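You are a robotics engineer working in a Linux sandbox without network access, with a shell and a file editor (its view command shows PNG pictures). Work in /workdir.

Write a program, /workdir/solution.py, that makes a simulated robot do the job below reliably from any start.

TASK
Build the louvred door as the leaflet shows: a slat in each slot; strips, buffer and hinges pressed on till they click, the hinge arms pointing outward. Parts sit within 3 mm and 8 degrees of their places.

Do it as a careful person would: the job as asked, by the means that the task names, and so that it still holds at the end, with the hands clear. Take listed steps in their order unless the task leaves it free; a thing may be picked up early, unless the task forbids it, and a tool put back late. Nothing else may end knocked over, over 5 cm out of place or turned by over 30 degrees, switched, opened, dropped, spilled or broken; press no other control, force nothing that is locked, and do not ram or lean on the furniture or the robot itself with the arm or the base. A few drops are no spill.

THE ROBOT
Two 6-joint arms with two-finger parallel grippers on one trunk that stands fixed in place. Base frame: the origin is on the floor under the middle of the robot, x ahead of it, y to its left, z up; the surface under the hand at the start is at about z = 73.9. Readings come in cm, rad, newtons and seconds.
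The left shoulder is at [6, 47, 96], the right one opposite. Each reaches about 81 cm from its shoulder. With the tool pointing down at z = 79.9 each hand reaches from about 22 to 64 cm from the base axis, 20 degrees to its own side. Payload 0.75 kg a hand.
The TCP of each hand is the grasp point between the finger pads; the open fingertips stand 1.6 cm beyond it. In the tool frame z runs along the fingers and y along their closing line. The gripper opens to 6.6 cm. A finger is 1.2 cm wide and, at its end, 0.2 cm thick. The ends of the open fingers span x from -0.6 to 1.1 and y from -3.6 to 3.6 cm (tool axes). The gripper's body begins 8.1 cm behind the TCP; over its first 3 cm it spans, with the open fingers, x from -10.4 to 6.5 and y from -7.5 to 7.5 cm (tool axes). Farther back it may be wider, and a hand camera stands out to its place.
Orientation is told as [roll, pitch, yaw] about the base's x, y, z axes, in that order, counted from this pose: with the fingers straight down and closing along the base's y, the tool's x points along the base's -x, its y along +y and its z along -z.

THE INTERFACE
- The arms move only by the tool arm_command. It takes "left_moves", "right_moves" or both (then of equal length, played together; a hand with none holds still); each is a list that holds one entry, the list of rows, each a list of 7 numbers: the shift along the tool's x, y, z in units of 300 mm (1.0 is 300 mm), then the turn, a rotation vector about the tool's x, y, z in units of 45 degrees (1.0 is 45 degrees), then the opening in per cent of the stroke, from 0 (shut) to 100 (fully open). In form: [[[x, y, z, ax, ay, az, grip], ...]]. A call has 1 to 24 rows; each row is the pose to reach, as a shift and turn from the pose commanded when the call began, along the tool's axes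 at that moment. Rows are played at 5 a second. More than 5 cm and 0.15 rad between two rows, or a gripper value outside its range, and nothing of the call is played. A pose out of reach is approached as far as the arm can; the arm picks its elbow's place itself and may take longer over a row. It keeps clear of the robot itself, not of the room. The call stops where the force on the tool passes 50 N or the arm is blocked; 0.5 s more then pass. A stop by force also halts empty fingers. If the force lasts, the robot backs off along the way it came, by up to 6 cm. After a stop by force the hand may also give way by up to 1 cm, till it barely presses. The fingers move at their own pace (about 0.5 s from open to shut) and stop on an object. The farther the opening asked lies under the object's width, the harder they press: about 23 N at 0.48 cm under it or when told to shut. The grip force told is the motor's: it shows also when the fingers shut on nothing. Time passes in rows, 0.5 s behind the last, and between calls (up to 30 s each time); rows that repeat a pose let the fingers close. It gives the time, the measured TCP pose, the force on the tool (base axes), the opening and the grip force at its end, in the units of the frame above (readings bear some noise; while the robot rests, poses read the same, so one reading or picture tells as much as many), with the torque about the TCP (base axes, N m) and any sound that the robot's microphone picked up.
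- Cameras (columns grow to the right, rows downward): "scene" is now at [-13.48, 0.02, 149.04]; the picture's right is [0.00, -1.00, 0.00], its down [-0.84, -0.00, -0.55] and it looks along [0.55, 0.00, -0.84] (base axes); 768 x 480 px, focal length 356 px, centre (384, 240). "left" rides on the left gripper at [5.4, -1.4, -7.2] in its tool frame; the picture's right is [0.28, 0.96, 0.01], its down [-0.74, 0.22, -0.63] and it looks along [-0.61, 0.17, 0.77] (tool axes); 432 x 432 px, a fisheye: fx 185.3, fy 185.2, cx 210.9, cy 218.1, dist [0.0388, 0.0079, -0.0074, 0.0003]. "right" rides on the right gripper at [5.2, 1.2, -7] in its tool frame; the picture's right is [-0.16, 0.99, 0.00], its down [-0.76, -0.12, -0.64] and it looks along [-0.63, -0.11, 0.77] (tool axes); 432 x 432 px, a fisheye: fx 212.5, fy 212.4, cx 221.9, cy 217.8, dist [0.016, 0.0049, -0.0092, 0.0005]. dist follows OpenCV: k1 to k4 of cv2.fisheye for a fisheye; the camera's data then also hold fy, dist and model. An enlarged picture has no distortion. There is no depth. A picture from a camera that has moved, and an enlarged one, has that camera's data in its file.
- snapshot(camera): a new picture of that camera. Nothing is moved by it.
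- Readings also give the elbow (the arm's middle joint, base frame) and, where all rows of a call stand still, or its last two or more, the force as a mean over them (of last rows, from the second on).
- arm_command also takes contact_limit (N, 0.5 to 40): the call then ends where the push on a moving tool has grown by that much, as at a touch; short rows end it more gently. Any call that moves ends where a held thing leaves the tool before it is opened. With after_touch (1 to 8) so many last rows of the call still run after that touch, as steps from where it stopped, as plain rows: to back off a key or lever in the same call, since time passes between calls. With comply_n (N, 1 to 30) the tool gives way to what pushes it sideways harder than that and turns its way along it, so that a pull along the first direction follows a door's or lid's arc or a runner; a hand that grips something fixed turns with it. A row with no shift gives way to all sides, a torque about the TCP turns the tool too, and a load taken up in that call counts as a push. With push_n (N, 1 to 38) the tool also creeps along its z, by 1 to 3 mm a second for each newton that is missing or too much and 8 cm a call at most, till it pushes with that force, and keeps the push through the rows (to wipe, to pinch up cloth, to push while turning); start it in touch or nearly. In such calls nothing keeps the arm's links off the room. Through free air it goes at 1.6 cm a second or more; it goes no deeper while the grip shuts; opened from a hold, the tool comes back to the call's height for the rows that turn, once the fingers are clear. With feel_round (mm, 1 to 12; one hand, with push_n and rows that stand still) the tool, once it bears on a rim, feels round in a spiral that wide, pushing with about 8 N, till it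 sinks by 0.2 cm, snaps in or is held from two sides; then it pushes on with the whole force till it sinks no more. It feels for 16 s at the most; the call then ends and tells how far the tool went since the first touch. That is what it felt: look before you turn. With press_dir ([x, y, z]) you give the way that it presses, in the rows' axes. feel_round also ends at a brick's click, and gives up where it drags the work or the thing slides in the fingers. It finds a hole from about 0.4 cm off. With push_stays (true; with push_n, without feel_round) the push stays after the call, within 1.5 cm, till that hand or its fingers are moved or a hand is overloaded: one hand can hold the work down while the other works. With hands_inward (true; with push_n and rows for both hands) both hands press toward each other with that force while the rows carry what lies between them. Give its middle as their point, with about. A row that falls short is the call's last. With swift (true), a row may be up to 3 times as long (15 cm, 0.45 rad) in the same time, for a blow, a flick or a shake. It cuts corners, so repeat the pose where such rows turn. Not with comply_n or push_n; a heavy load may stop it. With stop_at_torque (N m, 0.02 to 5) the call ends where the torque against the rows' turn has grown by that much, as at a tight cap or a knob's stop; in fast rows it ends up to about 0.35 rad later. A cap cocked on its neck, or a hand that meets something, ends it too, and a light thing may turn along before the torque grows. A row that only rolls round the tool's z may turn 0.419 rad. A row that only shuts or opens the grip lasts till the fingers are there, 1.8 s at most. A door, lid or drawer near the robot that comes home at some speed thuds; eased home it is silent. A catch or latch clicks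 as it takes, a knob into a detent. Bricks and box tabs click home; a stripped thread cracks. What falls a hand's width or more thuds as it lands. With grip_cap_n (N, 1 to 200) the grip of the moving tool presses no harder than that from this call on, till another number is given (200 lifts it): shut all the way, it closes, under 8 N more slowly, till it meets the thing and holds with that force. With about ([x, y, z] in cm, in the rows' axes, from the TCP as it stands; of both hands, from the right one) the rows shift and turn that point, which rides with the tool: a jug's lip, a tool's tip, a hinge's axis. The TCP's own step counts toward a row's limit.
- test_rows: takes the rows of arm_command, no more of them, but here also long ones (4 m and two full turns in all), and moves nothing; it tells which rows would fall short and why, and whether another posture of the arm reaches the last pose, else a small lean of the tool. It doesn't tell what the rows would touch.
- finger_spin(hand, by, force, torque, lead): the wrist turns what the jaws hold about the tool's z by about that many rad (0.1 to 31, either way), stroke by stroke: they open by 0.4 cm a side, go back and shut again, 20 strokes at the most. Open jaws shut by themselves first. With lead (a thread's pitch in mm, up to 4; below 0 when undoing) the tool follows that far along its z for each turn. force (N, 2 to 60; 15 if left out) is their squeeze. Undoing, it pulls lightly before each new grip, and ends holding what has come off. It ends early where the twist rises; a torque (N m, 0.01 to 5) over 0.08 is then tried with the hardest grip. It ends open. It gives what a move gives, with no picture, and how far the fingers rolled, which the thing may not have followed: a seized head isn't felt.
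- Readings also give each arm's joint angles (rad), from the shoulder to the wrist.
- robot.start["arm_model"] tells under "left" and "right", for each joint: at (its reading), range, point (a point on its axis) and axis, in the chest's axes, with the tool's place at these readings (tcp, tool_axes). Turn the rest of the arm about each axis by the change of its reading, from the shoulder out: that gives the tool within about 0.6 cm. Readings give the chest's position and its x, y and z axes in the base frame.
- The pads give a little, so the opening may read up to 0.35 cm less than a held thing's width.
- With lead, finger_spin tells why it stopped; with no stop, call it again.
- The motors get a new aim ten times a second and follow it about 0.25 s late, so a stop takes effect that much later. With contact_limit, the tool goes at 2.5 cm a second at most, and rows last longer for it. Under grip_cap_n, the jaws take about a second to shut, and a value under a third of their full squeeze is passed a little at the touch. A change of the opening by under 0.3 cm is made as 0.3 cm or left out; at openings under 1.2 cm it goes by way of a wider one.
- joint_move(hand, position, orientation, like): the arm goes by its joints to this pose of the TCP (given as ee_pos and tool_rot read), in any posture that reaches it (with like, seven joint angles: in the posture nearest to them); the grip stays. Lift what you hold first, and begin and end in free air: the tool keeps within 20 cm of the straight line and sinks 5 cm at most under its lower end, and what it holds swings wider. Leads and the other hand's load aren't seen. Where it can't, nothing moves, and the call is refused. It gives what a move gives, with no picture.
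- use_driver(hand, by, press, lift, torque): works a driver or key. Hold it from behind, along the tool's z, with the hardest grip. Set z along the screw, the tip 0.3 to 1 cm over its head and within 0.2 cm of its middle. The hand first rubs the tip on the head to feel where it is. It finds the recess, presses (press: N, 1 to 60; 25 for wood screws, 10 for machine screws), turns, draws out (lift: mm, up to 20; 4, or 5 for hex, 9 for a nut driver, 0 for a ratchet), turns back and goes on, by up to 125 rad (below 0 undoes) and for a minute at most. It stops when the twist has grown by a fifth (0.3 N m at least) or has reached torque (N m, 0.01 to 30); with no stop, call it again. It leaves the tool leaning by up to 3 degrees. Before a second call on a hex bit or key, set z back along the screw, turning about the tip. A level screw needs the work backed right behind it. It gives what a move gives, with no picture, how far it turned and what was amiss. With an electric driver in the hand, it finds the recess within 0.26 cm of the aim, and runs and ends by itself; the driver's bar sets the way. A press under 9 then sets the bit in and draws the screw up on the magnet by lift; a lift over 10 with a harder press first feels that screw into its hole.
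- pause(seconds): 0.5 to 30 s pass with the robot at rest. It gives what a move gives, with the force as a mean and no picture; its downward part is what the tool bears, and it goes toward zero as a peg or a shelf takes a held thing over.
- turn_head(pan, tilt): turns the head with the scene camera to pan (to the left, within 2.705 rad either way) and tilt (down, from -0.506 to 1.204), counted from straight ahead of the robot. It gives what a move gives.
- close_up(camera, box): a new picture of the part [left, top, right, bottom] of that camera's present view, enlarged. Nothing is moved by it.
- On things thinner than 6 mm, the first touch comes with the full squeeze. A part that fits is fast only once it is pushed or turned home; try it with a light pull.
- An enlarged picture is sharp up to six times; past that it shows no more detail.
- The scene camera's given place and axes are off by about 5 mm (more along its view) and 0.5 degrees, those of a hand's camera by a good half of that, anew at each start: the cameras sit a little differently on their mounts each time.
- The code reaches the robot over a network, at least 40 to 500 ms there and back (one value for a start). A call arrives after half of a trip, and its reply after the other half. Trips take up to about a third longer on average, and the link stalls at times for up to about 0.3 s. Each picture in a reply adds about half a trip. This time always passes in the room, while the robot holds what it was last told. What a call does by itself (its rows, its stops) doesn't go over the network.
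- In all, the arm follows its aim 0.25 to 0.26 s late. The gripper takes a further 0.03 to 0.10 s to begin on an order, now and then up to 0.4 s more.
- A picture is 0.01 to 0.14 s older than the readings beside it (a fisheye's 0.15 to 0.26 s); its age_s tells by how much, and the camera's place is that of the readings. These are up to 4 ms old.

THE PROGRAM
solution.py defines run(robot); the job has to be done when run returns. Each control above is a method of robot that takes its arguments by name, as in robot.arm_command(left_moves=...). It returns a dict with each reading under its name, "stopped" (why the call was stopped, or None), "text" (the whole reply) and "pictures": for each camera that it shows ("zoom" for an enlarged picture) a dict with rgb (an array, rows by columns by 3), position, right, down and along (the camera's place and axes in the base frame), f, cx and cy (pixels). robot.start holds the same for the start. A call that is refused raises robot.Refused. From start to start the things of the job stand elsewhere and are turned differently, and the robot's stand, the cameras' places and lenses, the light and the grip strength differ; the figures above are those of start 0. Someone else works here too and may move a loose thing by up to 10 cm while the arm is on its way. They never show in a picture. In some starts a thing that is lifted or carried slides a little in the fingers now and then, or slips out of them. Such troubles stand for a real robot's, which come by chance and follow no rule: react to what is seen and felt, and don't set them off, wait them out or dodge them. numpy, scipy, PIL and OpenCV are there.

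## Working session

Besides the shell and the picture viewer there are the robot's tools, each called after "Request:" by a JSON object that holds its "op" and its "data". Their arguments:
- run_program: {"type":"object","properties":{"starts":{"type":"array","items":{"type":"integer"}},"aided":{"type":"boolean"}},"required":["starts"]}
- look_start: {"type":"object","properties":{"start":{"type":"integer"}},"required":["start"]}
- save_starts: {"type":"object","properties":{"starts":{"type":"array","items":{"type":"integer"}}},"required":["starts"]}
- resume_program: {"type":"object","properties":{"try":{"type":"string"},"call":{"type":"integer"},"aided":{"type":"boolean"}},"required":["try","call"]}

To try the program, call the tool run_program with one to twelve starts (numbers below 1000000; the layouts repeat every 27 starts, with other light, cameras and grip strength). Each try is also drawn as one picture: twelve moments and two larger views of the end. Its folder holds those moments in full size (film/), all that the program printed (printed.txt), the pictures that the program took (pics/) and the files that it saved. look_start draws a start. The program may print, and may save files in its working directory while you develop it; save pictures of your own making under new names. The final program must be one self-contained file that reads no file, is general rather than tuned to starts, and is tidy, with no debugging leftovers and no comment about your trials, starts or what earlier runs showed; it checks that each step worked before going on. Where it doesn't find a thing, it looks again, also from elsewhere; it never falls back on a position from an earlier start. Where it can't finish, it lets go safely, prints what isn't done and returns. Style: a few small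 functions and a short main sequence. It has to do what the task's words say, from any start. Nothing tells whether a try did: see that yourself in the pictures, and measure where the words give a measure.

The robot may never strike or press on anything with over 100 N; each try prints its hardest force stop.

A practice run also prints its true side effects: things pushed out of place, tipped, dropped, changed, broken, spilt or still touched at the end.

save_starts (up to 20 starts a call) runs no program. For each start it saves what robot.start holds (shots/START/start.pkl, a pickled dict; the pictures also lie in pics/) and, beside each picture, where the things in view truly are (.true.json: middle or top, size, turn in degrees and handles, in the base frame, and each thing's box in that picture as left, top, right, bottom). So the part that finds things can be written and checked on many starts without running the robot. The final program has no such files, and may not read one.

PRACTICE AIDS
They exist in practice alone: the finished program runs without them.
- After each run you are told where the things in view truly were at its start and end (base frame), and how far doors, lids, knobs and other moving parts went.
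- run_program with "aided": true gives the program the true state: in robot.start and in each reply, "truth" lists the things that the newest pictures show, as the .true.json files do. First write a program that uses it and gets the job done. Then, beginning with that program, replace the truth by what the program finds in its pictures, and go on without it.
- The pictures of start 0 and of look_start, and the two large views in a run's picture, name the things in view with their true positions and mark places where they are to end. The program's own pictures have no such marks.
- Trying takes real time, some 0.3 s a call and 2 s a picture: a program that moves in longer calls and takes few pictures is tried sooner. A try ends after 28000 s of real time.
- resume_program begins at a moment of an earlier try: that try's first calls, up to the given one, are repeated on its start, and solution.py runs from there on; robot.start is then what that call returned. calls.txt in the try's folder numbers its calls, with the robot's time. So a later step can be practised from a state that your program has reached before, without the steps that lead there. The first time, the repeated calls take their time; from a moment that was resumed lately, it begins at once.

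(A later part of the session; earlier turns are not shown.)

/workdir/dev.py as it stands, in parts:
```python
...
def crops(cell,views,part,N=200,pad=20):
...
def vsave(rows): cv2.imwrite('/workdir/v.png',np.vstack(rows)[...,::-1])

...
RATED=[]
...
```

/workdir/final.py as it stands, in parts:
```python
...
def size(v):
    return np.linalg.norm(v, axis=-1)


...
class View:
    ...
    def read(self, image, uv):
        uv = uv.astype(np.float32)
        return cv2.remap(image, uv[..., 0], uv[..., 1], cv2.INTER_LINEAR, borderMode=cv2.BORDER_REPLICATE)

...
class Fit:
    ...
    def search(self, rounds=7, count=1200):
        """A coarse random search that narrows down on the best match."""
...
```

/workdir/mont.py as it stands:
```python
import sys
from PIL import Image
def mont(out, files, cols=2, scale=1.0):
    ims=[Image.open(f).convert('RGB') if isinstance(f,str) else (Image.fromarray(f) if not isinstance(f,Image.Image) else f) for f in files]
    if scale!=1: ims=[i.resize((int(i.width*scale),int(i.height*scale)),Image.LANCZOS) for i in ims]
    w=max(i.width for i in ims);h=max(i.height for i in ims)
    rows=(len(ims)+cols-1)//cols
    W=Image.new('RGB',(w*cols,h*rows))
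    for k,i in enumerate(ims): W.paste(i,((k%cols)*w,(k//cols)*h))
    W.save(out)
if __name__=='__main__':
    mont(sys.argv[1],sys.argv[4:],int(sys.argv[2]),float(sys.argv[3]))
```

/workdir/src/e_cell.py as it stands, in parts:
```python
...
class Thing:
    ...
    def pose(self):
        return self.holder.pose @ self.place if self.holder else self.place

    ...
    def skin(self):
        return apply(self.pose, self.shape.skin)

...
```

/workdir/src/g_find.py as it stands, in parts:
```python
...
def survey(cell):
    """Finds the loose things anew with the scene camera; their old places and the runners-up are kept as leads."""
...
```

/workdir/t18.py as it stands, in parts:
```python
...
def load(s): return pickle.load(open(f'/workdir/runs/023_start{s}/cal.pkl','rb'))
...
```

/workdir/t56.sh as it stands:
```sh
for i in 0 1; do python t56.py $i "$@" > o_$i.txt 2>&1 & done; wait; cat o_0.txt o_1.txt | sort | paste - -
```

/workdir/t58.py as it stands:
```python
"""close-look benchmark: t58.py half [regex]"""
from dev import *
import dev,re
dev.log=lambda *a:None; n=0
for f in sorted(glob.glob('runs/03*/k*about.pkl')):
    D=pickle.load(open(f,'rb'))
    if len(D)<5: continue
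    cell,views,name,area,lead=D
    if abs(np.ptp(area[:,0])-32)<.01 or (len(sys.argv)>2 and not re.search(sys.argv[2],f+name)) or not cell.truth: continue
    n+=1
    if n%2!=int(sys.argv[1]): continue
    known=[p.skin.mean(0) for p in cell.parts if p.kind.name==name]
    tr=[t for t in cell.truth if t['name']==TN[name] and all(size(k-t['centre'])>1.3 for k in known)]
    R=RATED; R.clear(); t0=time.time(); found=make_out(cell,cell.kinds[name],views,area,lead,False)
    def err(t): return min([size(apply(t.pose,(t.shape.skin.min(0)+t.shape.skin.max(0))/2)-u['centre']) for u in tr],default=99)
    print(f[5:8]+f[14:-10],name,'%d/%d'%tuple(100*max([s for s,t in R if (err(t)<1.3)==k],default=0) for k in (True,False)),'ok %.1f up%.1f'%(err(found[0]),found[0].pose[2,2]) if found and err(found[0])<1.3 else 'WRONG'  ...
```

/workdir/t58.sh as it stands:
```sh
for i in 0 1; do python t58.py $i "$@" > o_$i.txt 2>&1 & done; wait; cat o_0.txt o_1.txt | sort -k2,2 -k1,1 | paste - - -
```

```bash
cd /workdir && cat src/h_skills.py src/z_main.py
```

```text
# ---------------------------------------------------------------- handling

LYING_PLAY = np.array([0.3, 0.3, 0.15, 0.015, 0.015, 0.03])
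HELD_PLAY = np.array([0.25, 0.04, 0.25, 0.025, 0.06, 0.015])
SLIP = np.array([2.0, 0.02, 0.8, 0.01, 0.5, 0.01])
SEAT_SLACK = 0.6
IN_GRIP_FORCE = 38
PUSH_POINTS = {"strip": [(0, y, 1.55) for y in (0, 6, -6, 0)], "hinge": [(0, 0.2, 2.88)] * 3, "buffer": [(0, 0, 1.2)] * 3}


def look(cell, loose, arms, tag=""):
    """Measures a part, and maybe the frame, anew with these hands' cameras and the scene camera."""
    def slipped(poses, k):
        pinch = part.holder.hand @ pose(PINCH)
        poses = pinch @ scatter(k * SLIP, len(poses)) @ inv(pinch) @ poses
        return poses[clearance(part.shape, (inv(poses) @ pinch)[:, None, :3, 3]) < 0.3]

    def best_fit():
        return max(cell.fit(loose, views).refine(), cell.fit(loose, views).search().refine(), key=lambda fit: fit.score)

    part = next(iter(loose))
    views = [cell.hand_view(arm) for arm in arms] + [cell.zoom(part.skin)]
    if part.holder:
        slip = twist(pose(-PINCH) @ part.place @ part.grasp @ pose(PINCH)) * [1, 0.5, 1, 0.5, 1, 0.5]
        part.place = pose(PINCH) @ untwist(slip) @ pose(-PINCH) @ inv(part.grasp)
    fits = [(best_fit(), part.place)]
    if part.holder and fits[0][0].worst_match(0) < 0.6:
        keep(cell, "wide", views, loose)
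        part.place = inv(part.holder.hand) @ breed(part.kind, views, slipped(np.array([part.pose] * 6000), 1), slipped)
        fits.append((best_fit(), part.place))
    fit, part.place = max(fits, key=lambda pair: pair[0].match(0))
    cell.accept(loose, fit)
    show(fit, tag)
    log("look", tag, [round(float(f.match(0)), 2) for f, _ in fits], tally(fit), "like", min(c for c, _, _ in evidence(fit, LOOKS[part.name].paint)), *fit.x.reshape(-1, 6)[:len(loose)].round(2))
    keep(cell, tag + part.name, views, loose)
    for index, thing in enumerate(loose):
        colours = min([0.7] + [found[0] for found in evidence(fit, LOOKS[part.name].paint)]) if thing is not cell.frame else 0.35
        strict = thing is part and not part.holder and len(loose) > 1 and fit.match(index) < 0.7
        if fit.match(index) + 0.3 * colours < 0.65 or fit.worst_match(index) < (0.46 if strict else 0.27):
            keep(cell, "bad", views, loose)
            raise Failed(f"the {thing.name} is not where it should be")


def approach(arm, goal, way, distances, points=PINCH[None], within=0.25):
    """Nears a hand pose along one line, in steps that each make good the last one's error, till the points are in line."""
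    for distance in distances:
        arm.slide(backed(goal, way * distance))
        if (arm.hand - goal)[:3, 3] @ way - distance > (1.3 if distance == distances[0] else 0.75):
            raise Failed(f"something is in the {arm.name} hand's way")
    for _ in range(3):
        if size(np.cross(apply(arm.hand, points) - apply(goal, points), way)).max() > within:
            arm.slide(backed(goal, way * distances[-1]))
    log("   err", distance, twist(inv(backed(goal, way * distance)) @ arm.hand), arm.q[2])


def close_on(arm, part, width):
    arm.grip(0)
    log("closed", arm.width, width)
    if not width - 0.45 < arm.width < width + 0.6:
        raise Failed(f"the {part.kind.name} is not between the {arm.name} fingers")


def take_hold(cell, thing, pick):
    """Takes the open hand over a thing that lies somewhere, looks at it, and closes the fingers on it."""
    park(cell, cell.other(pick.arm))
    pick.arm.grip(pick.width + SPARE)
    travel(cell, pick.arm, backed(thing.pose @ pick.grasp @ pick.skew, 4 * Z))
    expected = thing.pose[:3, 3]
    look(cell, {thing: LYING_PLAY}, [pick.arm], "pick")
    if size(thing.pose[:3, 3] - expected) > 0.8:
        raise Failed(f"the {thing.name} has been moved")
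    approach(pick.arm, thing.pose @ pick.grasp @ pick.skew, Z, (2.6, 1.6, 0.5, 0))
    close_on(pick.arm, thing, pick.width)


def frame_moves(cell):
    """Places close to its own to which the door frame can be drawn by an end rail, each with the hold for that."""
    def room(place):
        return min(cell.room(cell.arms[0], thing.bulk, backed(place @ inv(frame.pose) @ thing.pose, 0.6 * Z)[None], door)[0] for thing in door)

    frame, moves = cell.frame, []
    door = [frame] + cell.held_by(frame)
    for end in (-1, 1):
        frame.kind = Kind("frame", 1, FRAME, cell.scale, [pose()], holds("x", 3.0, [(15 * end, 0, -0.5)], range(-45, 46, 15)))
        hold = choose_pick(cell, frame, dict.fromkeys(cell.arms, frame.kind.costs))
        for along, aside, _ in ring(0, 0, 0, 1, 8):
            step = shift(3 * along - 12 * end) @ turn(Z * 0.3 * aside) @ shift(12 * end)
            place, in_all = frame.pose @ step, twist(cell.drawn @ step)
            if size(in_all[:3]) > 4.1 or abs(in_all[5]) > 20 * DEG or hold.cost > AWKWARD_COST:
                continue
            if hold.arm.margin(place @ hold.grasp @ hold.skew) > 0.03 and room(place) > room(frame.pose) - 0.1:
                moves.append((place, hold))
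    return moves


def make_room(cell, part, seat, cost):
    """Draws the door frame a little aside, if the part is then much easier to fetch and seat than at this cost."""
    park(cell, *cell.arms)
    frame, first, moves, costs = cell.frame, cell.frame.place, frame_moves(cell), []
    for place, _ in moves:
        frame.place = place
        costs.append(choose_pick(cell, part, costs_to_go(cell, part, seat), 20).cost)
    frame.place = first
    log("make room", cost, np.round(costs))
    if min(costs, default=np.inf) < cost - AWKWARD_COST / 2:
        place, hold = moves[np.argmin(costs)]
        take_hold(cell, frame, hold)
        hold.arm.slide(place @ inv(frame.place) @ hold.arm.hand, free=False)
        frame.place, cell.drawn = place, cell.drawn @ inv(first) @ place
        hold.arm.grip(hold.width + SPARE)
        withdraw(cell, hold.arm)
        find_frame(cell, look_over(cell))


def pick_up(cell, part, seat):
    """Picks a part up in the way that leads best to its seat."""
    pick = choose_pick(cell, part, costs_to_go(cell, part, seat))
    if pick.cost > AWKWARD_COST:
        make_room(cell, part, seat, pick.cost)
        pick = choose_pick(cell, part, costs_to_go(cell, part, seat))
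    if not np.isfinite(pick.cost):
        raise Failed(f"no hand can get at the {part.kind.name}")
    take_hold(cell, part, pick)
    part.taken(pick.arm, pick.grasp, pick.width)
    lying = pick.arm.hand
    pick.arm.slide(backed(lying, 5 * Z))
    try:
        look(cell, {part: HELD_PLAY}, [pick.arm], "lifted")
    except Failed:
        approach(pick.arm, lying, Z, (2, 0.7, 0.1))
        let_go(cell, part)
        raise


def put_down(cell, part):
    """Lays a held part on a free spot of the bench, as low as it will lie."""
    arm, downs = part.holder, [down for down, _ in LOOKS[part.name].rests]
    rests = np.array([pose(R=Rotation.align_vectors(-Z, down)[0].as_matrix()) @ turn(Y * roll) @ symmetry
                      for down in downs for roll in np.linspace(-1.5, 1.5, 11) for symmetry in part.kind.symmetries])
    skins = np.r_[part.shape.skin, apply(inv(part.place), gripper_shape(part.width).skin)]
    rests[:, 2, 3] = cell.table + 0.15 - apply(rests, skins)[..., 2].min(1)
    falls = apply(rests, part.shape.skin)[..., 2].min(1)
    rests = rests[falls < falls.min() + 0.3]
    sites = np.array([shift(x, y * arm.side) @ turn(Z * yaw) for x, y, yaw in RANDOM.uniform((30, 0, -np.pi), (54, 50, np.pi), (100, 3))])
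    hands = (sites[:, None] @ rests @ inv(part.place)).reshape(-1, 4, 4)
    hands = RANDOM.permutation(hands[arm.margin(hands) > 0.25])[:1500]
    hands = hands[cell.hand_room(arm, hands) > 0]
    heights = apply(hands @ part.place, part.shape.skin)[..., 2].mean(1)
    nearest = np.min([gap(thing.bulk, part.bulk, inv(thing.pose) @ hands @ part.place) for thing in cell.things() if thing is not part], 0)
    costs = 10 * heights - nearest.clip(None, 6) + 2 * hands[:, 2, 2] + 0.03 * np.abs(hands[:, 1, 3])
    goal = hands[cheapest(costs, f"there is no room to lay the {part.name} down")]
    park(cell, cell.other(arm))
    travel(cell, arm, backed(goal, 4 * Z))
    approach(arm, goal, Z, (2, 0.7, 0))
    let_go(cell, part)


def meeting_place(cell, part, grasp):
    """A pose of the part in free air at which both hands reach their grasps with ease, and the scene camera sees it."""
    def cost_of(i):
        hands = [places[[i]] @ inv(part.place), places[[i]] @ grasp @ shift(z=-3)]
        if min(cell.hand_room(giver, hands[0]), cell.room(giver, gripper_shape(3), hands[1])) < 4:
            return np.inf
        back = inv(cell.overview.eye)
        return costs[i] + 5 * hidden(apply(back @ places[i], part.shape.skin), [(gripper_shape(3), back @ T[0]) for T in hands]).mean()

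    giver, taker = part.holder, cell.other(part.holder)
    places = np.tile(np.eye(4), (6000, 1, 1))
    places[:, :3, :3] = Rotation.random(len(places), RANDOM).as_matrix()
    places[:, :3, 3] = RANDOM.uniform((33, -8, 90), (45, 8, 102), (len(places), 3))
    places = places @ inv(grasp)
    costs = cell.varied(np.zeros(len(places)))
    for arm, hands in ((giver, places @ inv(part.place)), (taker, places @ grasp), (taker, places @ grasp @ shift(z=-6))):
        margin = arm.margin(hands)
        costs += np.where(margin > 0.1, 1 / margin.clip(0.1), np.inf) + 2 * arm.side * hands[:, 1, 2]
        costs += 0.3 * np.abs(arm.ik(hands)[:, 3:] - [0, 1.3, arm.q[5]]).sum(1)
    best = np.argsort(costs)[:25]
    return places[best[cheapest([cost_of(i) for i in best], "there is no place for a hand-over")]]


def hand_over(cell, part, grasp, width):
    giver, taker = part.holder, cell.other(part.holder)
    park(cell, taker)
    travel(cell, giver, meeting_place(cell, part, grasp) @ inv(part.place))
    taker.grip(width + SPARE)
    travel(cell, taker, part.pose @ grasp @ shift(z=-5))
    look(cell, {part: HELD_PLAY}, cell.arms, "meet")
    goal = part.pose @ grasp
    approach(taker, goal, -goal[:3, 2], (2, 0.4, 0))
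    close_on(taker, part, width)
    part.taken(taker, grasp, width)
    giver.grip(giver.width + SPARE)
    clear = giver.hand @ shift(z=-5)
    giver.slide(clear)
    if size(giver.hand[:3, 3] - clear[:3, 3]) > 2.5:
        raise Failed(f"the {giver.name} hand has not come free")
    look(cell, {part: HELD_PLAY}, cell.arms, "taken")
    park(cell, giver)


def starting_over(cell):
    """After every third mishap with a part, it is picked up afresh."""
    return cell.mishaps % 3 == 0


def bring(cell, part, seat):
    """Picks the part up and changes the grip on it till a hand can seat it; returns the seat as it is turned then."""
    kind, distrust = part.kind, 4 * cell.mishaps if part.holder else 0
    if part.holder and starting_over(cell):
        put_down(cell, part)
    for _ in range(6):
        if not part.holder:
            pick_up(cell, part, seat)
        arm, held, to_go = part.holder, inv(part.place), costs_to_go(cell, part, seat)
        like = np.argmin(np.abs(kind.grasps - held).sum((2, 3)).min(0))
        direct = seat_costs(cell, arm, part, seat, kind.symmetries @ held, part.width) + kind.costs[like]
        swaps = kind.swap_costs(held, part.width) + to_go[cell.other(arm)]
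        log("bring", direct.min(), swaps.min(), distrust)
        if min(direct.min(), swaps.min()) >= fresh_start(to_go):
            put_down(cell, part)
        elif direct.min() + distrust < swaps.min():
            return seat @ kind.symmetries[np.argmin(direct)]
        else:
            symmetry, index = np.unravel_index(np.argmin(cell.varied(swaps)), swaps.shape)
            log("swap", gname(kind, index))
            hand_over(cell, part, kind.grasps[symmetry, index], kind.widths[index])
        distrust = -1
    raise Failed(f"no hand can seat the {kind.name}")


def post_witness(cell, arm, part):
    """Sets the other hand where its camera sees the part from the side, which this arm's own does not."""
    def merit(hand):
        back = inv(hand @ witness.mount)
        points = apply(back, part.skin)
        scene = [(shape, back @ T) for shape, T in cell.bodies(arm) + [(gripper_shape(STROKE), hand)]]
        seen = ~hidden(points, scene) & (unit(points)[:, 2] > 0.65)
        return np.mean(seen * (0.3 + np.abs(unit(points) @ (back @ arm.hand)[:3, 1])) / size(points))

    witness = cell.other(arm)
    hands = [hand for distance in (16, 24) for hand in vantages(cell, witness, part.skin.mean(0) - 3 * Z, distance, 0.6, 1200)]
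    if hands:
        log("witness", len(hands), 100 * max(map(merit, hands)))
        witness.grip(STROKE)
        travel(cell, witness, max(hands, key=merit))


def misfit(cell, part, seat, way, tag=""):
    """Measures by eye how far the part lies from its seat at most: along the way in, and across it."""
    look(cell, {part: HELD_PLAY if part.holder else LYING_PLAY, cell.frame: FRAME_PLAY}, cell.arms, tag)
    offsets = part.skin - apply(cell.frame.pose @ seat, part.shape.skin)
    log("   misfit", np.abs(offsets @ way).max(), size(np.cross(offsets, way)).max(), twist(inv(cell.frame.pose @ seat) @ part.pose))
    return np.abs(offsets @ way).max(), size(np.cross(offsets, way)).max()


def entries(cell, part, seat, way, mouth, depths):
    """Lines the held part up over the seat's mouth, leads it in till it meets something, and yields; and so again."""
    def goal(height=0.0):
        return backed(cell.frame.pose @ seat @ inv(part.place), way * height)

    arm = part.holder
    park(cell, cell.other(arm))
    travel(cell, arm, goal(mouth + 3))
    post_witness(cell, arm, part)
    for _ in range(5):
        for heights in ([mouth + 1.7], [mouth + 1.1, mouth + 0.7]):
            approach(arm, goal(), way, heights, within=1)
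            misfit(cell, part, seat, way, "hover")
        approach(arm, goal(), way, [mouth + 0.25], apply(part.place, part.shape.skin), 0.12)
        for depth in depths:
            arm.slide(goal(depth), free=False)
            log("   rel", depth, twist(inv(cell.frame.pose @ seat) @ part.pose), force(arm))
            if (arm.hand - goal(depth))[:3, 3] @ way > 0.5:
                break
        yield
        arm.slide(backed(arm.hand, way * 2.5))
    raise Failed(f"the {part.name} does not go in")


def let_go(cell, part):
    """Opens the fingers and draws them back."""
    arm = part.holder
    part.place, part.holder = part.pose, None
    widths = [part.width + spare for spare in (1.4, 1.1, 0.8, 0.6)]
    arm.grip(next((w for w in widths if cell.room(arm, gripper_shape(round(w, 1)), arm.hand[None], [part]) > 0.1), widths[-1]))
    withdraw(cell, arm)


def withdraw(cell, arm):
    """Moves the hand a little on the straight way that has most room."""
    back = -arm.hand[:3, 2]
    ways = unit(np.array([Z, back, Z + 0.99 * back] + [back + 0.7 * k * arm.hand[:3, 0] for k in (-1, 1)]))
    hands = [np.array([backed(arm.hand, way * d) for d in (0.7, 1.5, 2.5, 4)]) for way in ways]
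    merits = [cell.hand_room(arm, path).clip(None, 1.5).sum() - 9 * (arm.margin(path).min() < 0) for path in hands]
    arm.slide(hands[np.argmax(merits)][-1])


def slot_in(cell, part, seat):
    """Slides a slat down its slots."""
    seat = bring(cell, part, seat)
    way, mouth = (cell.frame.pose @ turn(Y * SLOT_LEAN))[:3, 2], 3.65 * cell.scale
    for _ in entries(cell, part, seat, way, mouth, mouth - np.array([0.3, 0.75, 1.2, 1.65])):
        height, aside = misfit(cell, part, seat, way, "in")
        if height < mouth - 1.1 and aside < 0.28:
            break
    arm, depths = part.holder, np.array([0.4, 0.7, 1.0, 1.3, 1.6])
    hands = np.array([backed(cell.frame.pose @ seat @ inv(part.place), way * depth) for depth in depths])
    free = cell.room(arm, gripper_shape(round(part.width + 0.8, 1)), hands) > 0.15
    log("   depth", depths[free])
    arm.slide(hands[np.argmax(free) if free.any() else -1], free=False)
    let_go(cell, part)
    confirm(cell, part, seat)


def push_home(cell, part, seat, point):
    """Presses on a seated part with shut fingers, as upright as an arm allows. The buffer's tip goes between them."""
    def onto_point(hand):
        ends = apply(hand, FINGER_END)
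        return backed(hand, apply(part.pose, np.array(point)) - ends[ends[:, 2] < ends[:, 2].min() + 0.15].mean(0))

    hands = np.array([onto_point(turn(Z * yaw * DEG) @ turn(Y * lean * DEG) @ TOOL_DOWN)
                      for yaw in range(0, 360, 20) for lean in range(-50, 51, 10)])
    costs = [press_costs(cell, arm, hands, 2, part) + 10 * hands[:, 2, 2] + 0.3 * size(arm.ik(hands) - arm.q) for arm in cell.arms]
    side, index = cheapest(costs, f"no hand can press the {part.name}")
    arm, hand = cell.arms[side], hands[index]
    log("push", arm.name, hand[:3, 2], np.min(costs))
    park(cell, cell.other(arm))
    arm.grip(2 if part.name == "buffer" else 0)
    travel(cell, arm, backed(hand, 2.5 * Z))
    post_witness(cell, arm, part)
    confirm(cell, part, seat)
    approach(arm, onto_point(hand), Z, (1.5, 0.7, 0.25), within=0.12)
    arm.grip(0)
    arm.slide(onto_point(hand), free=False)
    arm.press(apply(part.pose, np.array(point)), 42)
    arm.grip(2)
    withdraw(cell, arm)


def press_on(cell, part, seat):
    """Sets a strip, hinge or buffer on its seat and presses it in the grip."""
    seat = bring(cell, part, seat)
    arm, mouth = part.holder, 1.1 * cell.scale
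    for _ in entries(cell, part, seat, Z, mouth, [0.9, 0.5, 0.1]):
        if cell.robot.clicked or misfit(cell, part, seat, Z, "in")[0] < mouth - 0.35:
            break
    seated = part.pose
    arm.press(apply(arm.hand, PINCH) if part.name == "strip" else seated[:3, 3], IN_GRIP_FORCE)
    part.place = inv(arm.hand) @ seated
    let_go(cell, part)


def click_home(cell, part, seat):
    """Presses a seated part from above till it has clicked."""
    for point in PUSH_POINTS[part.name]:
        if not cell.robot.clicked:
            push_home(cell, part, seat, point)
    if not cell.robot.clicked:
        raise Failed(f"the {part.name} does not click home")


def confirm(cell, part, seat):
    """Checks by eye that a part that has been let go sits in its seat."""
    part.place = cell.frame.pose @ seat
    if max(misfit(cell, part, seat, Z, "seated")) > SEAT_SLACK:
        raise Failed(f"the {part.name} does not sit in its seat")


def has_landed(cell, part, seat):
    """Looks at the seat with both hands' cameras for a part that has left the fingers; tells whether it sits right."""
    if size((part.pose - cell.frame.pose @ seat)[:3, 3]) > 8 or starting_over(cell):
        return False
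    seated = Thing(part.name, part.shape, cell.frame.pose @ seat)
    with contextlib.suppress(Failed):
        for arm in cell.arms:
            post_witness(cell, arm, seated)
        off = max(misfit(cell, seated, seat, Z, "seated"))
        part.place = seated.place
        cell.parts.append(part)
        return off <= SEAT_SLACK
    return False


def retreat(cell):
    """Gets both hands clear and parks them, the empty one first if it has a free way."""
    for arm in sorted(cell.arms, key=lambda arm: len(cell.held_by(arm))):
        if arm.opening == 0 and not cell.held_by(arm):
            arm.grip(arm.width + SPARE)
        with contextlib.suppress(Failed):
            if cell.hand_room(arm, arm.hand[None]) < 3:
                withdraw(cell, arm)
            park(cell, arm)
    park(cell, *cell.arms)


def recover(cell, part, seat):
    """After a mishap: gets the hands clear, looks the bench over anew, and tells whether the part is in its seat."""
    if part and part.holder:
        part.holder.grip(0)
        if part.holder.width < 0.15:
            part.place, part.holder = part.pose, None
            cell.parts.remove(part)
            cell.leads.append(part)
    retreat(cell)
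    survey(cell)
    if not part or part.holder:
        return False
    if has_landed(cell, part, seat):
        return True
    if part not in cell.parts and missing(cell, part.kind):
        hunt(cell, part.kind, part.pose)
    return False
# ---------------------------------------------------------------- the job

ATTEMPTS = 9


def prepare(cell):
    """Finds the door frame, from another side if need be, then calibrates on it and finds the parts."""
    for pan, tilt in ((0, 0.88), (0, 0.9), (0.06, 0.95), (-0.06, 0.82)):
        cell.robot.call("turn_head", pan=pan, tilt=tilt)
        try:
            view, cell.frame = look_over(cell), None
            find_frame(cell, view)
            cell.fixtures = backdrop(cell)
            calibrate(cell)
            cell.kinds = kinds_of_kit(cell.scale)
            return survey(cell)
        except Failed as mishap:
            reason = mishap
            failed(cell, mishap)
    raise Lost(reason)


def mount(cell, name, seat):
    """Fills one seat, with a fresh look at the bench after each mishap."""
    part, cell.robot.clicked = None, False
    checkpoint(cell, name)
    for attempt in range(ATTEMPTS):
        cell.mishaps = attempt
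        try:
            if not (cell.mishaps and recover(cell, part, seat)):
                part = next_part(cell, cell.kinds[name])
                (slot_in if name == "slat" else press_on)(cell, part, seat)
            if name != "slat":
                click_home(cell, part, seat)
            part.holder, part.place = cell.frame, seat
            return
        except Failed as mishap:
            reason = mishap
            failed(cell, mishap)
    raise Lost(reason)


def clear_hands(cell):
    """Lays down what is still held, and takes the hands away."""
    for part in cell.held_by(*cell.arms):
        with contextlib.suppress(Failed):
            put_down(cell, part)
    with contextlib.suppress(Failed):
        retreat(cell)


def report(cell):
    done = collections.Counter(part.name for part in cell.held_by(cell.frame))
    left = collections.Counter(name for name, _ in seats(cell.scale)) - done
    print("Not done: " + ", ".join(f"{count} x {name}" for name, count in left.items()) if left else "The door is built.")


def run(robot):
    cell = Cell(robot)
    try:
        prepare(cell)
        for name, seat in seats(cell.scale):
            mount(cell, name, seat)
    except Lost as reason:
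        print(f"Stopped: {reason}.")
    clear_hands(cell)
    report(cell)
```

```bash
cd /workdir && cat t70.py; cat t49.py; ls hb | head -80
```

```text
"""t70.py run k...: offline hunt with crops of the best guess near the truth"""
from dev import *
import dev
rows=[]
for k in sys.argv[2:]:
    cell,views,name,area,lead=pickle.load(open(f'runs/{sys.argv[1]}/k{k}_about.pkl','rb'))
    known=[p.skin.mean(0) for p in cell.parts if p.kind.name==name]
    tr=[t['centre'] for t in cell.truth if t['name']==TN[name] and all(size(q-t['centre'])>1.5 for q in known) and np.all(np.clip(t['centre'][:2],*area)==t['centre'][:2])][0]
    RATED.clear(); make_out(cell,cell.kinds[name],views,area,lead,True)
    mid=lambda t:apply(t.pose,(t.shape.skin.min(0)+t.shape.skin.max(0))/2)
    R=sorted([(s,t) for s,t in RATED if size(mid(t)-tr)<2.5],key=lambda p:-p[0])
    print(k,[(round(float(s),2),round(float(size(mid(t)-tr)),1),t.pose[2,:3].round(1)) for s,t in R[:4]])
    t=R[0][1] if R else Thing(name,cell.kinds[name].shape,pose(tr))
    f=cell.fit({t:CLOSE_PLAY},views,False).refine(); print([(round(float(c),2),round(float(e.mean()),2),len(e),int(u)) for c,e,u in evidence(f,LOOKS[name].paint)])
    rows.append(crops(cell,views,t,200))
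vsave(rows)
"""hunt benchmark: t49.py part-of-2 [regex]"""
from dev import *
import dev,re,t48
NEG='30/k1419|30/k1439|34/k1101|34/k1172|42/k0843|42/k0854|42/k0870|42/k0900|27/k0988|30/k0860'
SKIP='34/k0990|34/k11[6-9][013]|27/k0361|30/k1449'
dev.log=lambda *a:None; lk=likeness; n=0
for f,cell,views,name,area,tr in t48.cases():
    if not (tr or re.search(NEG,f)) or re.search(SKIP,f) or (len(sys.argv)>2 and not re.search(sys.argv[2],f+name)): continue
    n+=1
    if n%2!=int(sys.argv[1]): continue
    seat=cell.frame.pose@seats(cell.scale)[len(cell.held_by(cell.frame))][1]
    lead=backed(seat,np.r_[area.mean(0)-seat[:2,3],3]) if size(area.mean(0)-seat[:2,3])<5 else shift(*area.mean(0),90)
    R=RATED; R.clear(); t0=time.time()
    found=make_out(cell,cell.kinds[name],views,area,lead,True)
    def ok(t):
        mid=apply(t.pose,(t.shape.skin.min(0)+t.shape.skin.max(0))/2); return any(size(mid-u['centre'])<1.3 for u in tr)
    print(f[5:8]+f[14:-10],name,'true %d false %d'%tuple(100*max([s for s,t in R if ok(t)==k],default=0) for k in (True,False)),'OK' if found and ok(found[0]) else 'WRONG' if found else 'MISS' if tr else 'none','%ds'%(time.time()-t0),flush=True)
    best=max(R,key=lambda p:p[0])[1]; cv2.imwrite(f'hb/h{f[5:8]}{f[14:16]}{f[17:22]}.png',crops(cell,views,best,160)[...,::-1])
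h03127k0331.png
h03127k0512.png
h03127k0899.png
h03127k0988.png
h03127k0998.png
h03130k0318.png
h03130k0764.png
h03130k0860.png
h03130k0869.png
h03130k1043.png
h03130k1271.png
h03130k1364.png
h03130k1419.png
h03130k1439.png
h03130k1474.png
h03130k1621.png
h03131k0491.png
h03132k0487.png
h03134k0659.png
h03134k0693.png
h03134k1101.png
h03134k1153.png
h03134k1172.png
h03138k0161.png
h03138k1185.png
h03138k1234.png
h03232k0152.png
h03232k0775.png
h03242k0753.png
h03242k0843.png
h03242k0854.png
h03242k0870.png
h03242k0900.png
h03243k0312.png
h03243k1083.png
h03246k0355.png
h03362k0898.png
h03367k0718.png
h03391k0750.png
h03391k0761.png
h03396k0816.png
h03396k0863.png
h03396k0912.png
```

```bash
cd /workdir && python mont.py v.png 2 1 hb/h03130k0764.png hb/h03242k0870.png hb/h03242k0900.png hb/h03134k1153.png hb/h03138k1185.png hb/h03396k0912.png
```

```text
(no output)
```

View /workdir/v.png

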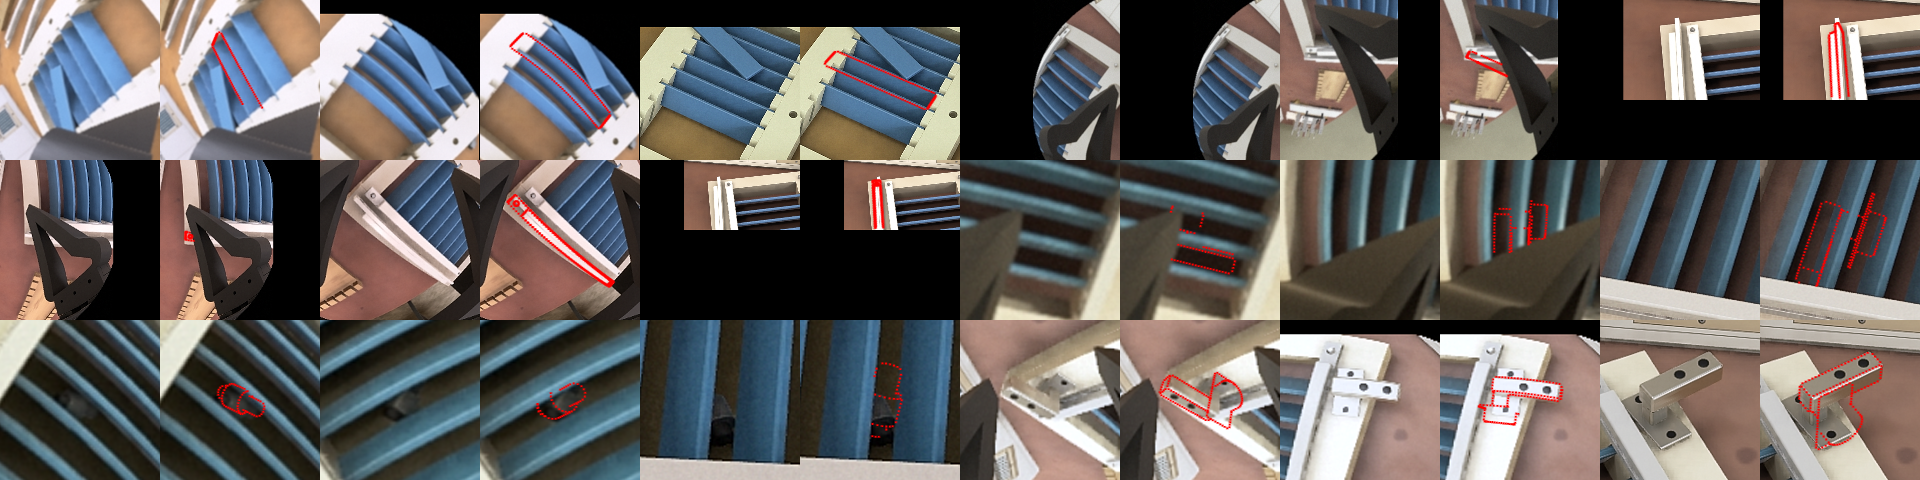

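```bash
cd /workdir; (time sh t58.sh) > b58_e23.txt 2>&1; cat b58_e23.txt; echo; cat b58_new.txt | head -40
```

```text
Still running in the background as job /tmp/bash_jobs.1000/c130881fd42d (pid 14916).
```

```bash
cd /workdir && cat t58.py; python - <<'E'
import re,collections
for f in ('b58_new.txt','b58_e23.txt'):
    d=collections.defaultdict(list)
    for l in open(f).read().replace('\t','\n').split('\n'):
        w=l.split()
        if len(w)>3: d[w[1]].append(' '.join([w[0]]+w[2:]))
    print(f,{k:len(v) for k,v in d.items()})
print(open('b58_e23.txt').read()[:600])
E
```

```text
"""close-look benchmark: t58.py half [regex]"""
from dev import *
import dev,re
dev.log=lambda *a:None; n=0
for f in sorted(glob.glob('runs/03*/k*about.pkl')):
    D=pickle.load(open(f,'rb'))
    if len(D)<5: continue
    cell,views,name,area,lead=D
    if abs(np.ptp(area[:,0])-32)<.01 or (len(sys.argv)>2 and not re.search(sys.argv[2],f+name)) or not cell.truth: continue
    n+=1
    if n%2!=int(sys.argv[1]): continue
    known=[p.skin.mean(0) for p in cell.parts if p.kind.name==name]
    tr=[t for t in cell.truth if t['name']==TN[name] and all(size(k-t['centre'])>1.3 for k in known)]
    R=RATED; R.clear(); t0=time.time(); found=make_out(cell,cell.kinds[name],views,area,lead,False)
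    def err(t): return min([size(apply(t.pose,(t.shape.skin.min(0)+t.shape.skin.max(0))/2)-u['centre']) for u in tr],default=99)
    print(f[5:8]+f[14:-10],name,'%d/%d'%tuple(100*max([s for s,t in R if (err(t)<1.3)==k],default=0) for k in (True,False)),'ok %.1f up%.1f'%(err(found[0]),found[0].pose[2,2]) if found and err(found[0])<1.3 else 'WRONG' if found else 'MISS' if tr else 'none',flush=True)
b58_new.txt {'buffer': 19, 'hinge': 43, 'strip': 47}
b58_e23.txt {'buffer': 41, 'hinge': 86, 'strip': 90}
03340/k0904 buffer 77/0 ok 0.3 up-0.0	03341/k0771 buffer 65/0 ok 0.2 up-0.0	03362/k0952 buffer 77/0 ok 0.4 up-0.0
03367/k1093 buffer 77/2 ok 0.3 up-0.0	03384/k1071 buffer 76/9 ok 0.4 up-0.0	03384/k1118 buffer 72/0 ok 0.4 up-0.0
03387/k0995 buffer 77/0 ok 0.7 up-0.0	03393/k1075 buffer 83/0 ok 0.4 up-0.0	03396/k1031 buffer 78/0 ok 0.4 up-0.0
03398/k1017 buffer 50/0 ok 0.4 up-0.2	034108/k0902 buffer 66/0 ok 0.1 up-0.0	034110/k1161 buffer 63/0 ok 0.5 up-0.0
034112/k0861 buffer 75/0 ok 0.4 up-0.0	034114/k0941 buffer 80/8 ok 0.8 up-0.0	034115/k0960 buffer 74/0 ok 0.3 up-0.0
034119/k0975 buffer 72/11
```

```bash
cd /workdir && cat > h58.py <<'E'
import re,collections,sys
for f in sys.argv[1:]:
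    d=collections.defaultdict(list)
    for l in open(f).read().replace('\t','\n').split('\n'):
        w=l.split()
        if len(w)>3: d[w[1]].append((*map(int,w[2].split('/')),w[0],' '.join(w[3:])))
    print(f)
    for k,v in d.items():
        print(' ',k,len(v),'low true',[(a,b,c,e) for a,b,c,e in sorted(v)[:7]]); print('     high false',[(a,b,c) for a,b,c,e in sorted(v,key=lambda r:-r[1])[:4]]); print('     odd',[r for r in v if not r[3].startswith('ok') or 'up-1' in r[3] or 'up-0.9' in r[3]or 'up-0.8' in r[3]])
E
python h58.py b58_new.txt b58_e23.txt
```

```text
b58_new.txt
  buffer 19 low true [(0, 48, '034125/k0968', 'WRONG'), (47, 12, '03398/k1017', 'ok 0.4 up-0.2'), (60, 0, '034108/k0902', 'ok 0.1 up-0.0'), (60, 0, '034110/k1161', 'ok 0.5 up-0.0'), (61, 12, '034119/k0975', 'ok 0.4 up-0.0'), (63, 0, '03362/k0952', 'ok 0.4 up-0.0'), (65, 0, '03341/k0771', 'ok 0.2 up-0.0')]
     high false [(0, 48, '034125/k0968'), (79, 13, '034114/k0941'), (47, 12, '03398/k1017'), (61, 12, '034119/k0975')]
     odd [(0, 48, '034125/k0968', 'WRONG')]
  hinge 43 low true [(0, 48, '03396/k0921', 'MISS'), (32, 39, '03387/k0787', 'MISS'), (33, 43, '03362/k0881', 'MISS'), (53, 32, '034119/k0810', 'ok 0.2 up1.0'), (59, 27, '034115/k0808', 'ok 0.6 up1.0'), (60, 30, '03393/k1013', 'ok 0.5 up1.0'), (62, 30, '034108/k0768', 'ok 0.2 up0.8')]
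     high false [(0, 48, '03396/k0921'), (71, 46, '03387/k0936'), (33, 43, '03362/k0881'), (32, 39, '03387/k0787')]
     odd [(33, 43, '03362/k0881', 'MISS'), (32, 39, '03387/k0787', 'MISS'), (0, 48, '03396/k0921', 'MISS')]
  strip 47 low true [(72, 48, '03393/k0643', 'ok 0.4 up1.0'), (74, 44, '034114/k0712', 'ok 0.9 up1.0'), (75, 43, '034110/k0735', 'ok 0.5 up1.0'), (75, 51, '03396/k0524', 'ok 0.3 up1.0'), (76, 41, '034110/k0844', 'ok 0.6 up1.0'), (76, 46, '034112/k0533', 'ok 0.4 up1.0'), (76, 48, '034108/k0712', 'ok 0.3 up1.0')]
     high false [(81, 58, '03341/k0597'), (81, 55, '03384/k0800'), (79, 55, '034123/k0613'), (79, 54, '03387/k0729')]
     odd []
b58_e23.txt
  buffer 41 low true [(0, 14, '036178/k0920', 'MISS'), (0, 31, '036178/k0902', 'MISS'), (0, 54, '034125/k0968', 'WRONG'), (50, 0, '03398/k1017', 'ok 0.4 up-0.2'), (54, 0, '036178/k0945', 'ok 0.5 up-0.0'), (61, 0, '037162/k0980', 'ok 0.1 up-0.0'), (62, 22, '037167/k0918', 'ok 0.6 up-0.0')]
     high false [(0, 54, '034125/k0968'), (0, 31, '036178/k0902'), (70, 22, '036179/k1004'), (62, 22, '037167/k0918')]
     odd [(0, 54, '034125/k0968', 'WRONG'), (0, 31, '036178/k0902', 'MISS'), (0, 14, '036178/k0920', 'MISS')]
  hinge 86 low true [(19, 48, '036178/k0747', 'MISS'), (28, 28, '036177/k0722', 'MISS'), (32, 49, '03387/k0787', 'MISS'), (59, 32, '036178/k0845', 'ok 0.5 up0.8'), (61, 34, '034119/k0810', 'ok 0.4 up1.0'), (62, 29, '034110/k0974', 'ok 0.6 up0.7'), (63, 25, '036177/k0738', 'ok 0.6 up0.7')]
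     high false [(70, 63, '03362/k0881'), (77, 53, '03387/k0936'), (32, 49, '03387/k0787'), (19, 48, '036178/k0747')]
     odd [(32, 49, '03387/k0787', 'MISS'), (28, 28, '036177/k0722', 'MISS'), (19, 48, '036178/k0747', 'MISS')]
  strip 90 low true [(73, 67, '036180/k0672', 'ok 0.4 up1.0'), (74, 63, '036179/k0721', 'ok 0.5 up1.0'), (75, 48, '034114/k0712', 'ok 0.9 up1.0'), (75, 57, '037170/k0720', 'ok 0.3 up1.0'), (77, 51, '034110/k0844', 'ok 0.6 up1.0'), (77, 52, '037168/k0665', 'ok 0.7 up1.0'), (77, 56, '03341/k0491', 'ok 0.3 up1.0')]
     high false [(78, 71, '037165/k0739'), (77, 69, '03384/k0738'), (83, 69, '03384/k0800'), (82, 69, '037165/k0678')]
     odd []
```

```bash
cd /workdir && cat t56.py; ls pano | wc -l; (time timeout 570 sh t56.sh) > b56_e23.txt 2>&1; cat b56_e23.txt | cut -c1-260
```

```text
"""offline survey on pano/*.pkl: least true score and best false score of each kind: t56.py half [regex]"""
from dev import *
import dev,re
runs=[f for f in sorted(glob.glob('pano/*.pkl')) if len(sys.argv)<3 or re.search(sys.argv[2],f)]
dev.log=lambda *a:None; dev.show_things=lambda *a:None
for f in runs[int(sys.argv[1])::2]:
    cell,v=pickle.load(open(f,'rb')); v.bench=cell.overview.bench
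    old=cell.parts+[f for f in cell.fixtures if f.name=='holder']; cell.parts=[]; cell.fixtures=[]
    R=RATED; R.clear(); dev.look_over=lambda c:v
    try: survey(cell)
    except Failed as e: print(f,e); continue
    out=[]
    for name in ('strip','hinge','buffer'):
        same=lambda a,b,d=1.2:a.name==b.name==name and size(a.skin.mean(0)-b.skin.mean(0))<d
        new=[p for p in cell.parts if p.name==name]
        tr=[max([s for s,t in R if same(t,o)],default=0) for o in new]
        fl=max([s for s,t in R if t.name==name and not any(same(t,o,3.5) for o in new)],default=0)
        got=sum(any(same(p,o) for p in new) for o in old); n=sum(o.name==name for o in old)
        out.append('%s %s/%d%s'%(name[0],','.join('%d'%(100*t) for t in tr),100*fl,'' if got==n else ' !%d/%d'%(got,n)))
    print(f[5:8]+f[-6:-4],*out,flush=True)
31
02828 s 91,88/56 h 80,74/42 b 59/31	02829 s 90,84/39 h 73,55/46 b 44/27
02833 s 93,88/43 h 80,64/42 b 85/25	02835 s 90,85/51 h 78,63/45 b 76/34
02836 s 90,90/47 h 71,67/45 b 76/31	02837 s 90,85/56 h 67,66/46 b 40/28
02839 s 92,85/42 h 68,67/41 b 74/25	02841 s 90,85/49 h 74,73/49 b 78/30
02844 s 87,86/58 h 78,68/40 b 36/34	02845 s 79,74/67 h 75,69/35 b 78/29
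03127 s 89,83/58 h 76,69/40 b 82/27	03130 s 77,76/74 h 77,69/39 b 75/30
03131 s 90,88/38 h 79,65/46 b 64/38	03132 s 89,88/38 h 71,70/43 b 54/34
03134 s 89,83/42 h 67,65/47 b 76/32	03138 s 86,86/57 h 78,76/44 b 71/36
03232 s 89,88/36 h 71,70/34 b 53/32	03242 s 85,83/33 h 83,68/49 b 75/38
03243 s 89,87/31 h 68,61/45 b 41/37	03246 s 89,87/41 h 77,73/41 b 73/32
03340 s 91,90/52 h 70,68/42 b 78/31	03341 s 90,86/52 h 75,73/50 b 80/42
03362 s 91,85/44 h 81,63/43 b 72/33	03367 s 87,86/38 h 75,68/38 b 76/32
03384 s 77,77/74 h 75,69/41 b 71/32	03387 s 91,91/39 h 83,68/46 b 84/29
03391 s 91,83/41 h 74,66/46 b 41/34 !0/1	03393 s 91,84/41 h 76,64/44 b 72/26
03396 s 86,86/36 h 83,67/44 b 74/21	03398 s 86,86/58 h 77,67/49 b 40/36
03545 s 93,86/50 h 70,68/47 b 36/24	

real	2m14.451s
user	4m17.402s
sys	0m1.274s
```

```bash
cd /workdir && cat > t72.py <<'E'
from dev import *
import dev,re
dev.log=lambda *a:None; dev.show_things=lambda *a:None
rows=[]
for f in [f for f in sorted(glob.glob('pano/*.pkl')) if re.search(sys.argv[1],f)]:
    cell,v=pickle.load(open(f,'rb')); v.bench=cell.overview.bench
    cell.parts=[]; cell.fixtures=[]
    R=RATED; R.clear(); dev.look_over=lambda c:v
    survey(cell)
    S=sorted([(s,t) for s,t in R if t.name=='strip'],key=lambda p:-p[0])[:6]
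    print(f,[(round(float(s),2),t.skin.mean(0).round(1),t.pose[2,2].round(1)) for s,t in S])
    new=[p for p in cell.parts if p.name=='strip']
    bad=[t for s,t in S if all(size(t.skin.mean(0)-p.skin.mean(0))>3.5 for p in new)]
    rows.append(np.hstack([crops(cell,[v],t,250) for t in (new[0],bad[0])]))
vsave(rows)
E
ls pano | head -3; python t72.py '031.*30|028.*45'
```

```text
028_start28.pkl
028_start29.pkl
028_start33.pkl
pano/028_start45.pkl [(0.8, array([ 35.3, -40.8,  73.5]), np.float64(1.0)), (0.75, array([ 31.6, -33.9,  73.5]), np.float64(1.0)), (0.68, array([ 28.9, -33.3,  74. ]), np.float64(-1.0)), (0.68, array([ 25.8, -32.8,  73.9]), np.float64(-1.0)), (0.63, array([ 32.5, -40.2,  74. ]), np.float64(-1.0)), (0.62, array([ 29.4, -39.8,  74. ]), np.float64(-1.0))]
pano/031_start30.pkl [(0.78, array([ 30. , -26.3,  75.8]), np.float64(-1.0)), (0.78, array([ 32.5, -27.3,  75.4]), np.float64(1.0)), (0.77, array([ 30.1, -19.3,  75.8]), np.float64(-1.0)), (0.77, array([ 32.6, -19.9,  75.4]), np.float64(1.0)), (0.75, array([ 27. , -25.1,  75.8]), np.float64(-1.0)), (0.75, array([ 27.4, -18.8,  75.8]), np.float64(-1.0))]
```

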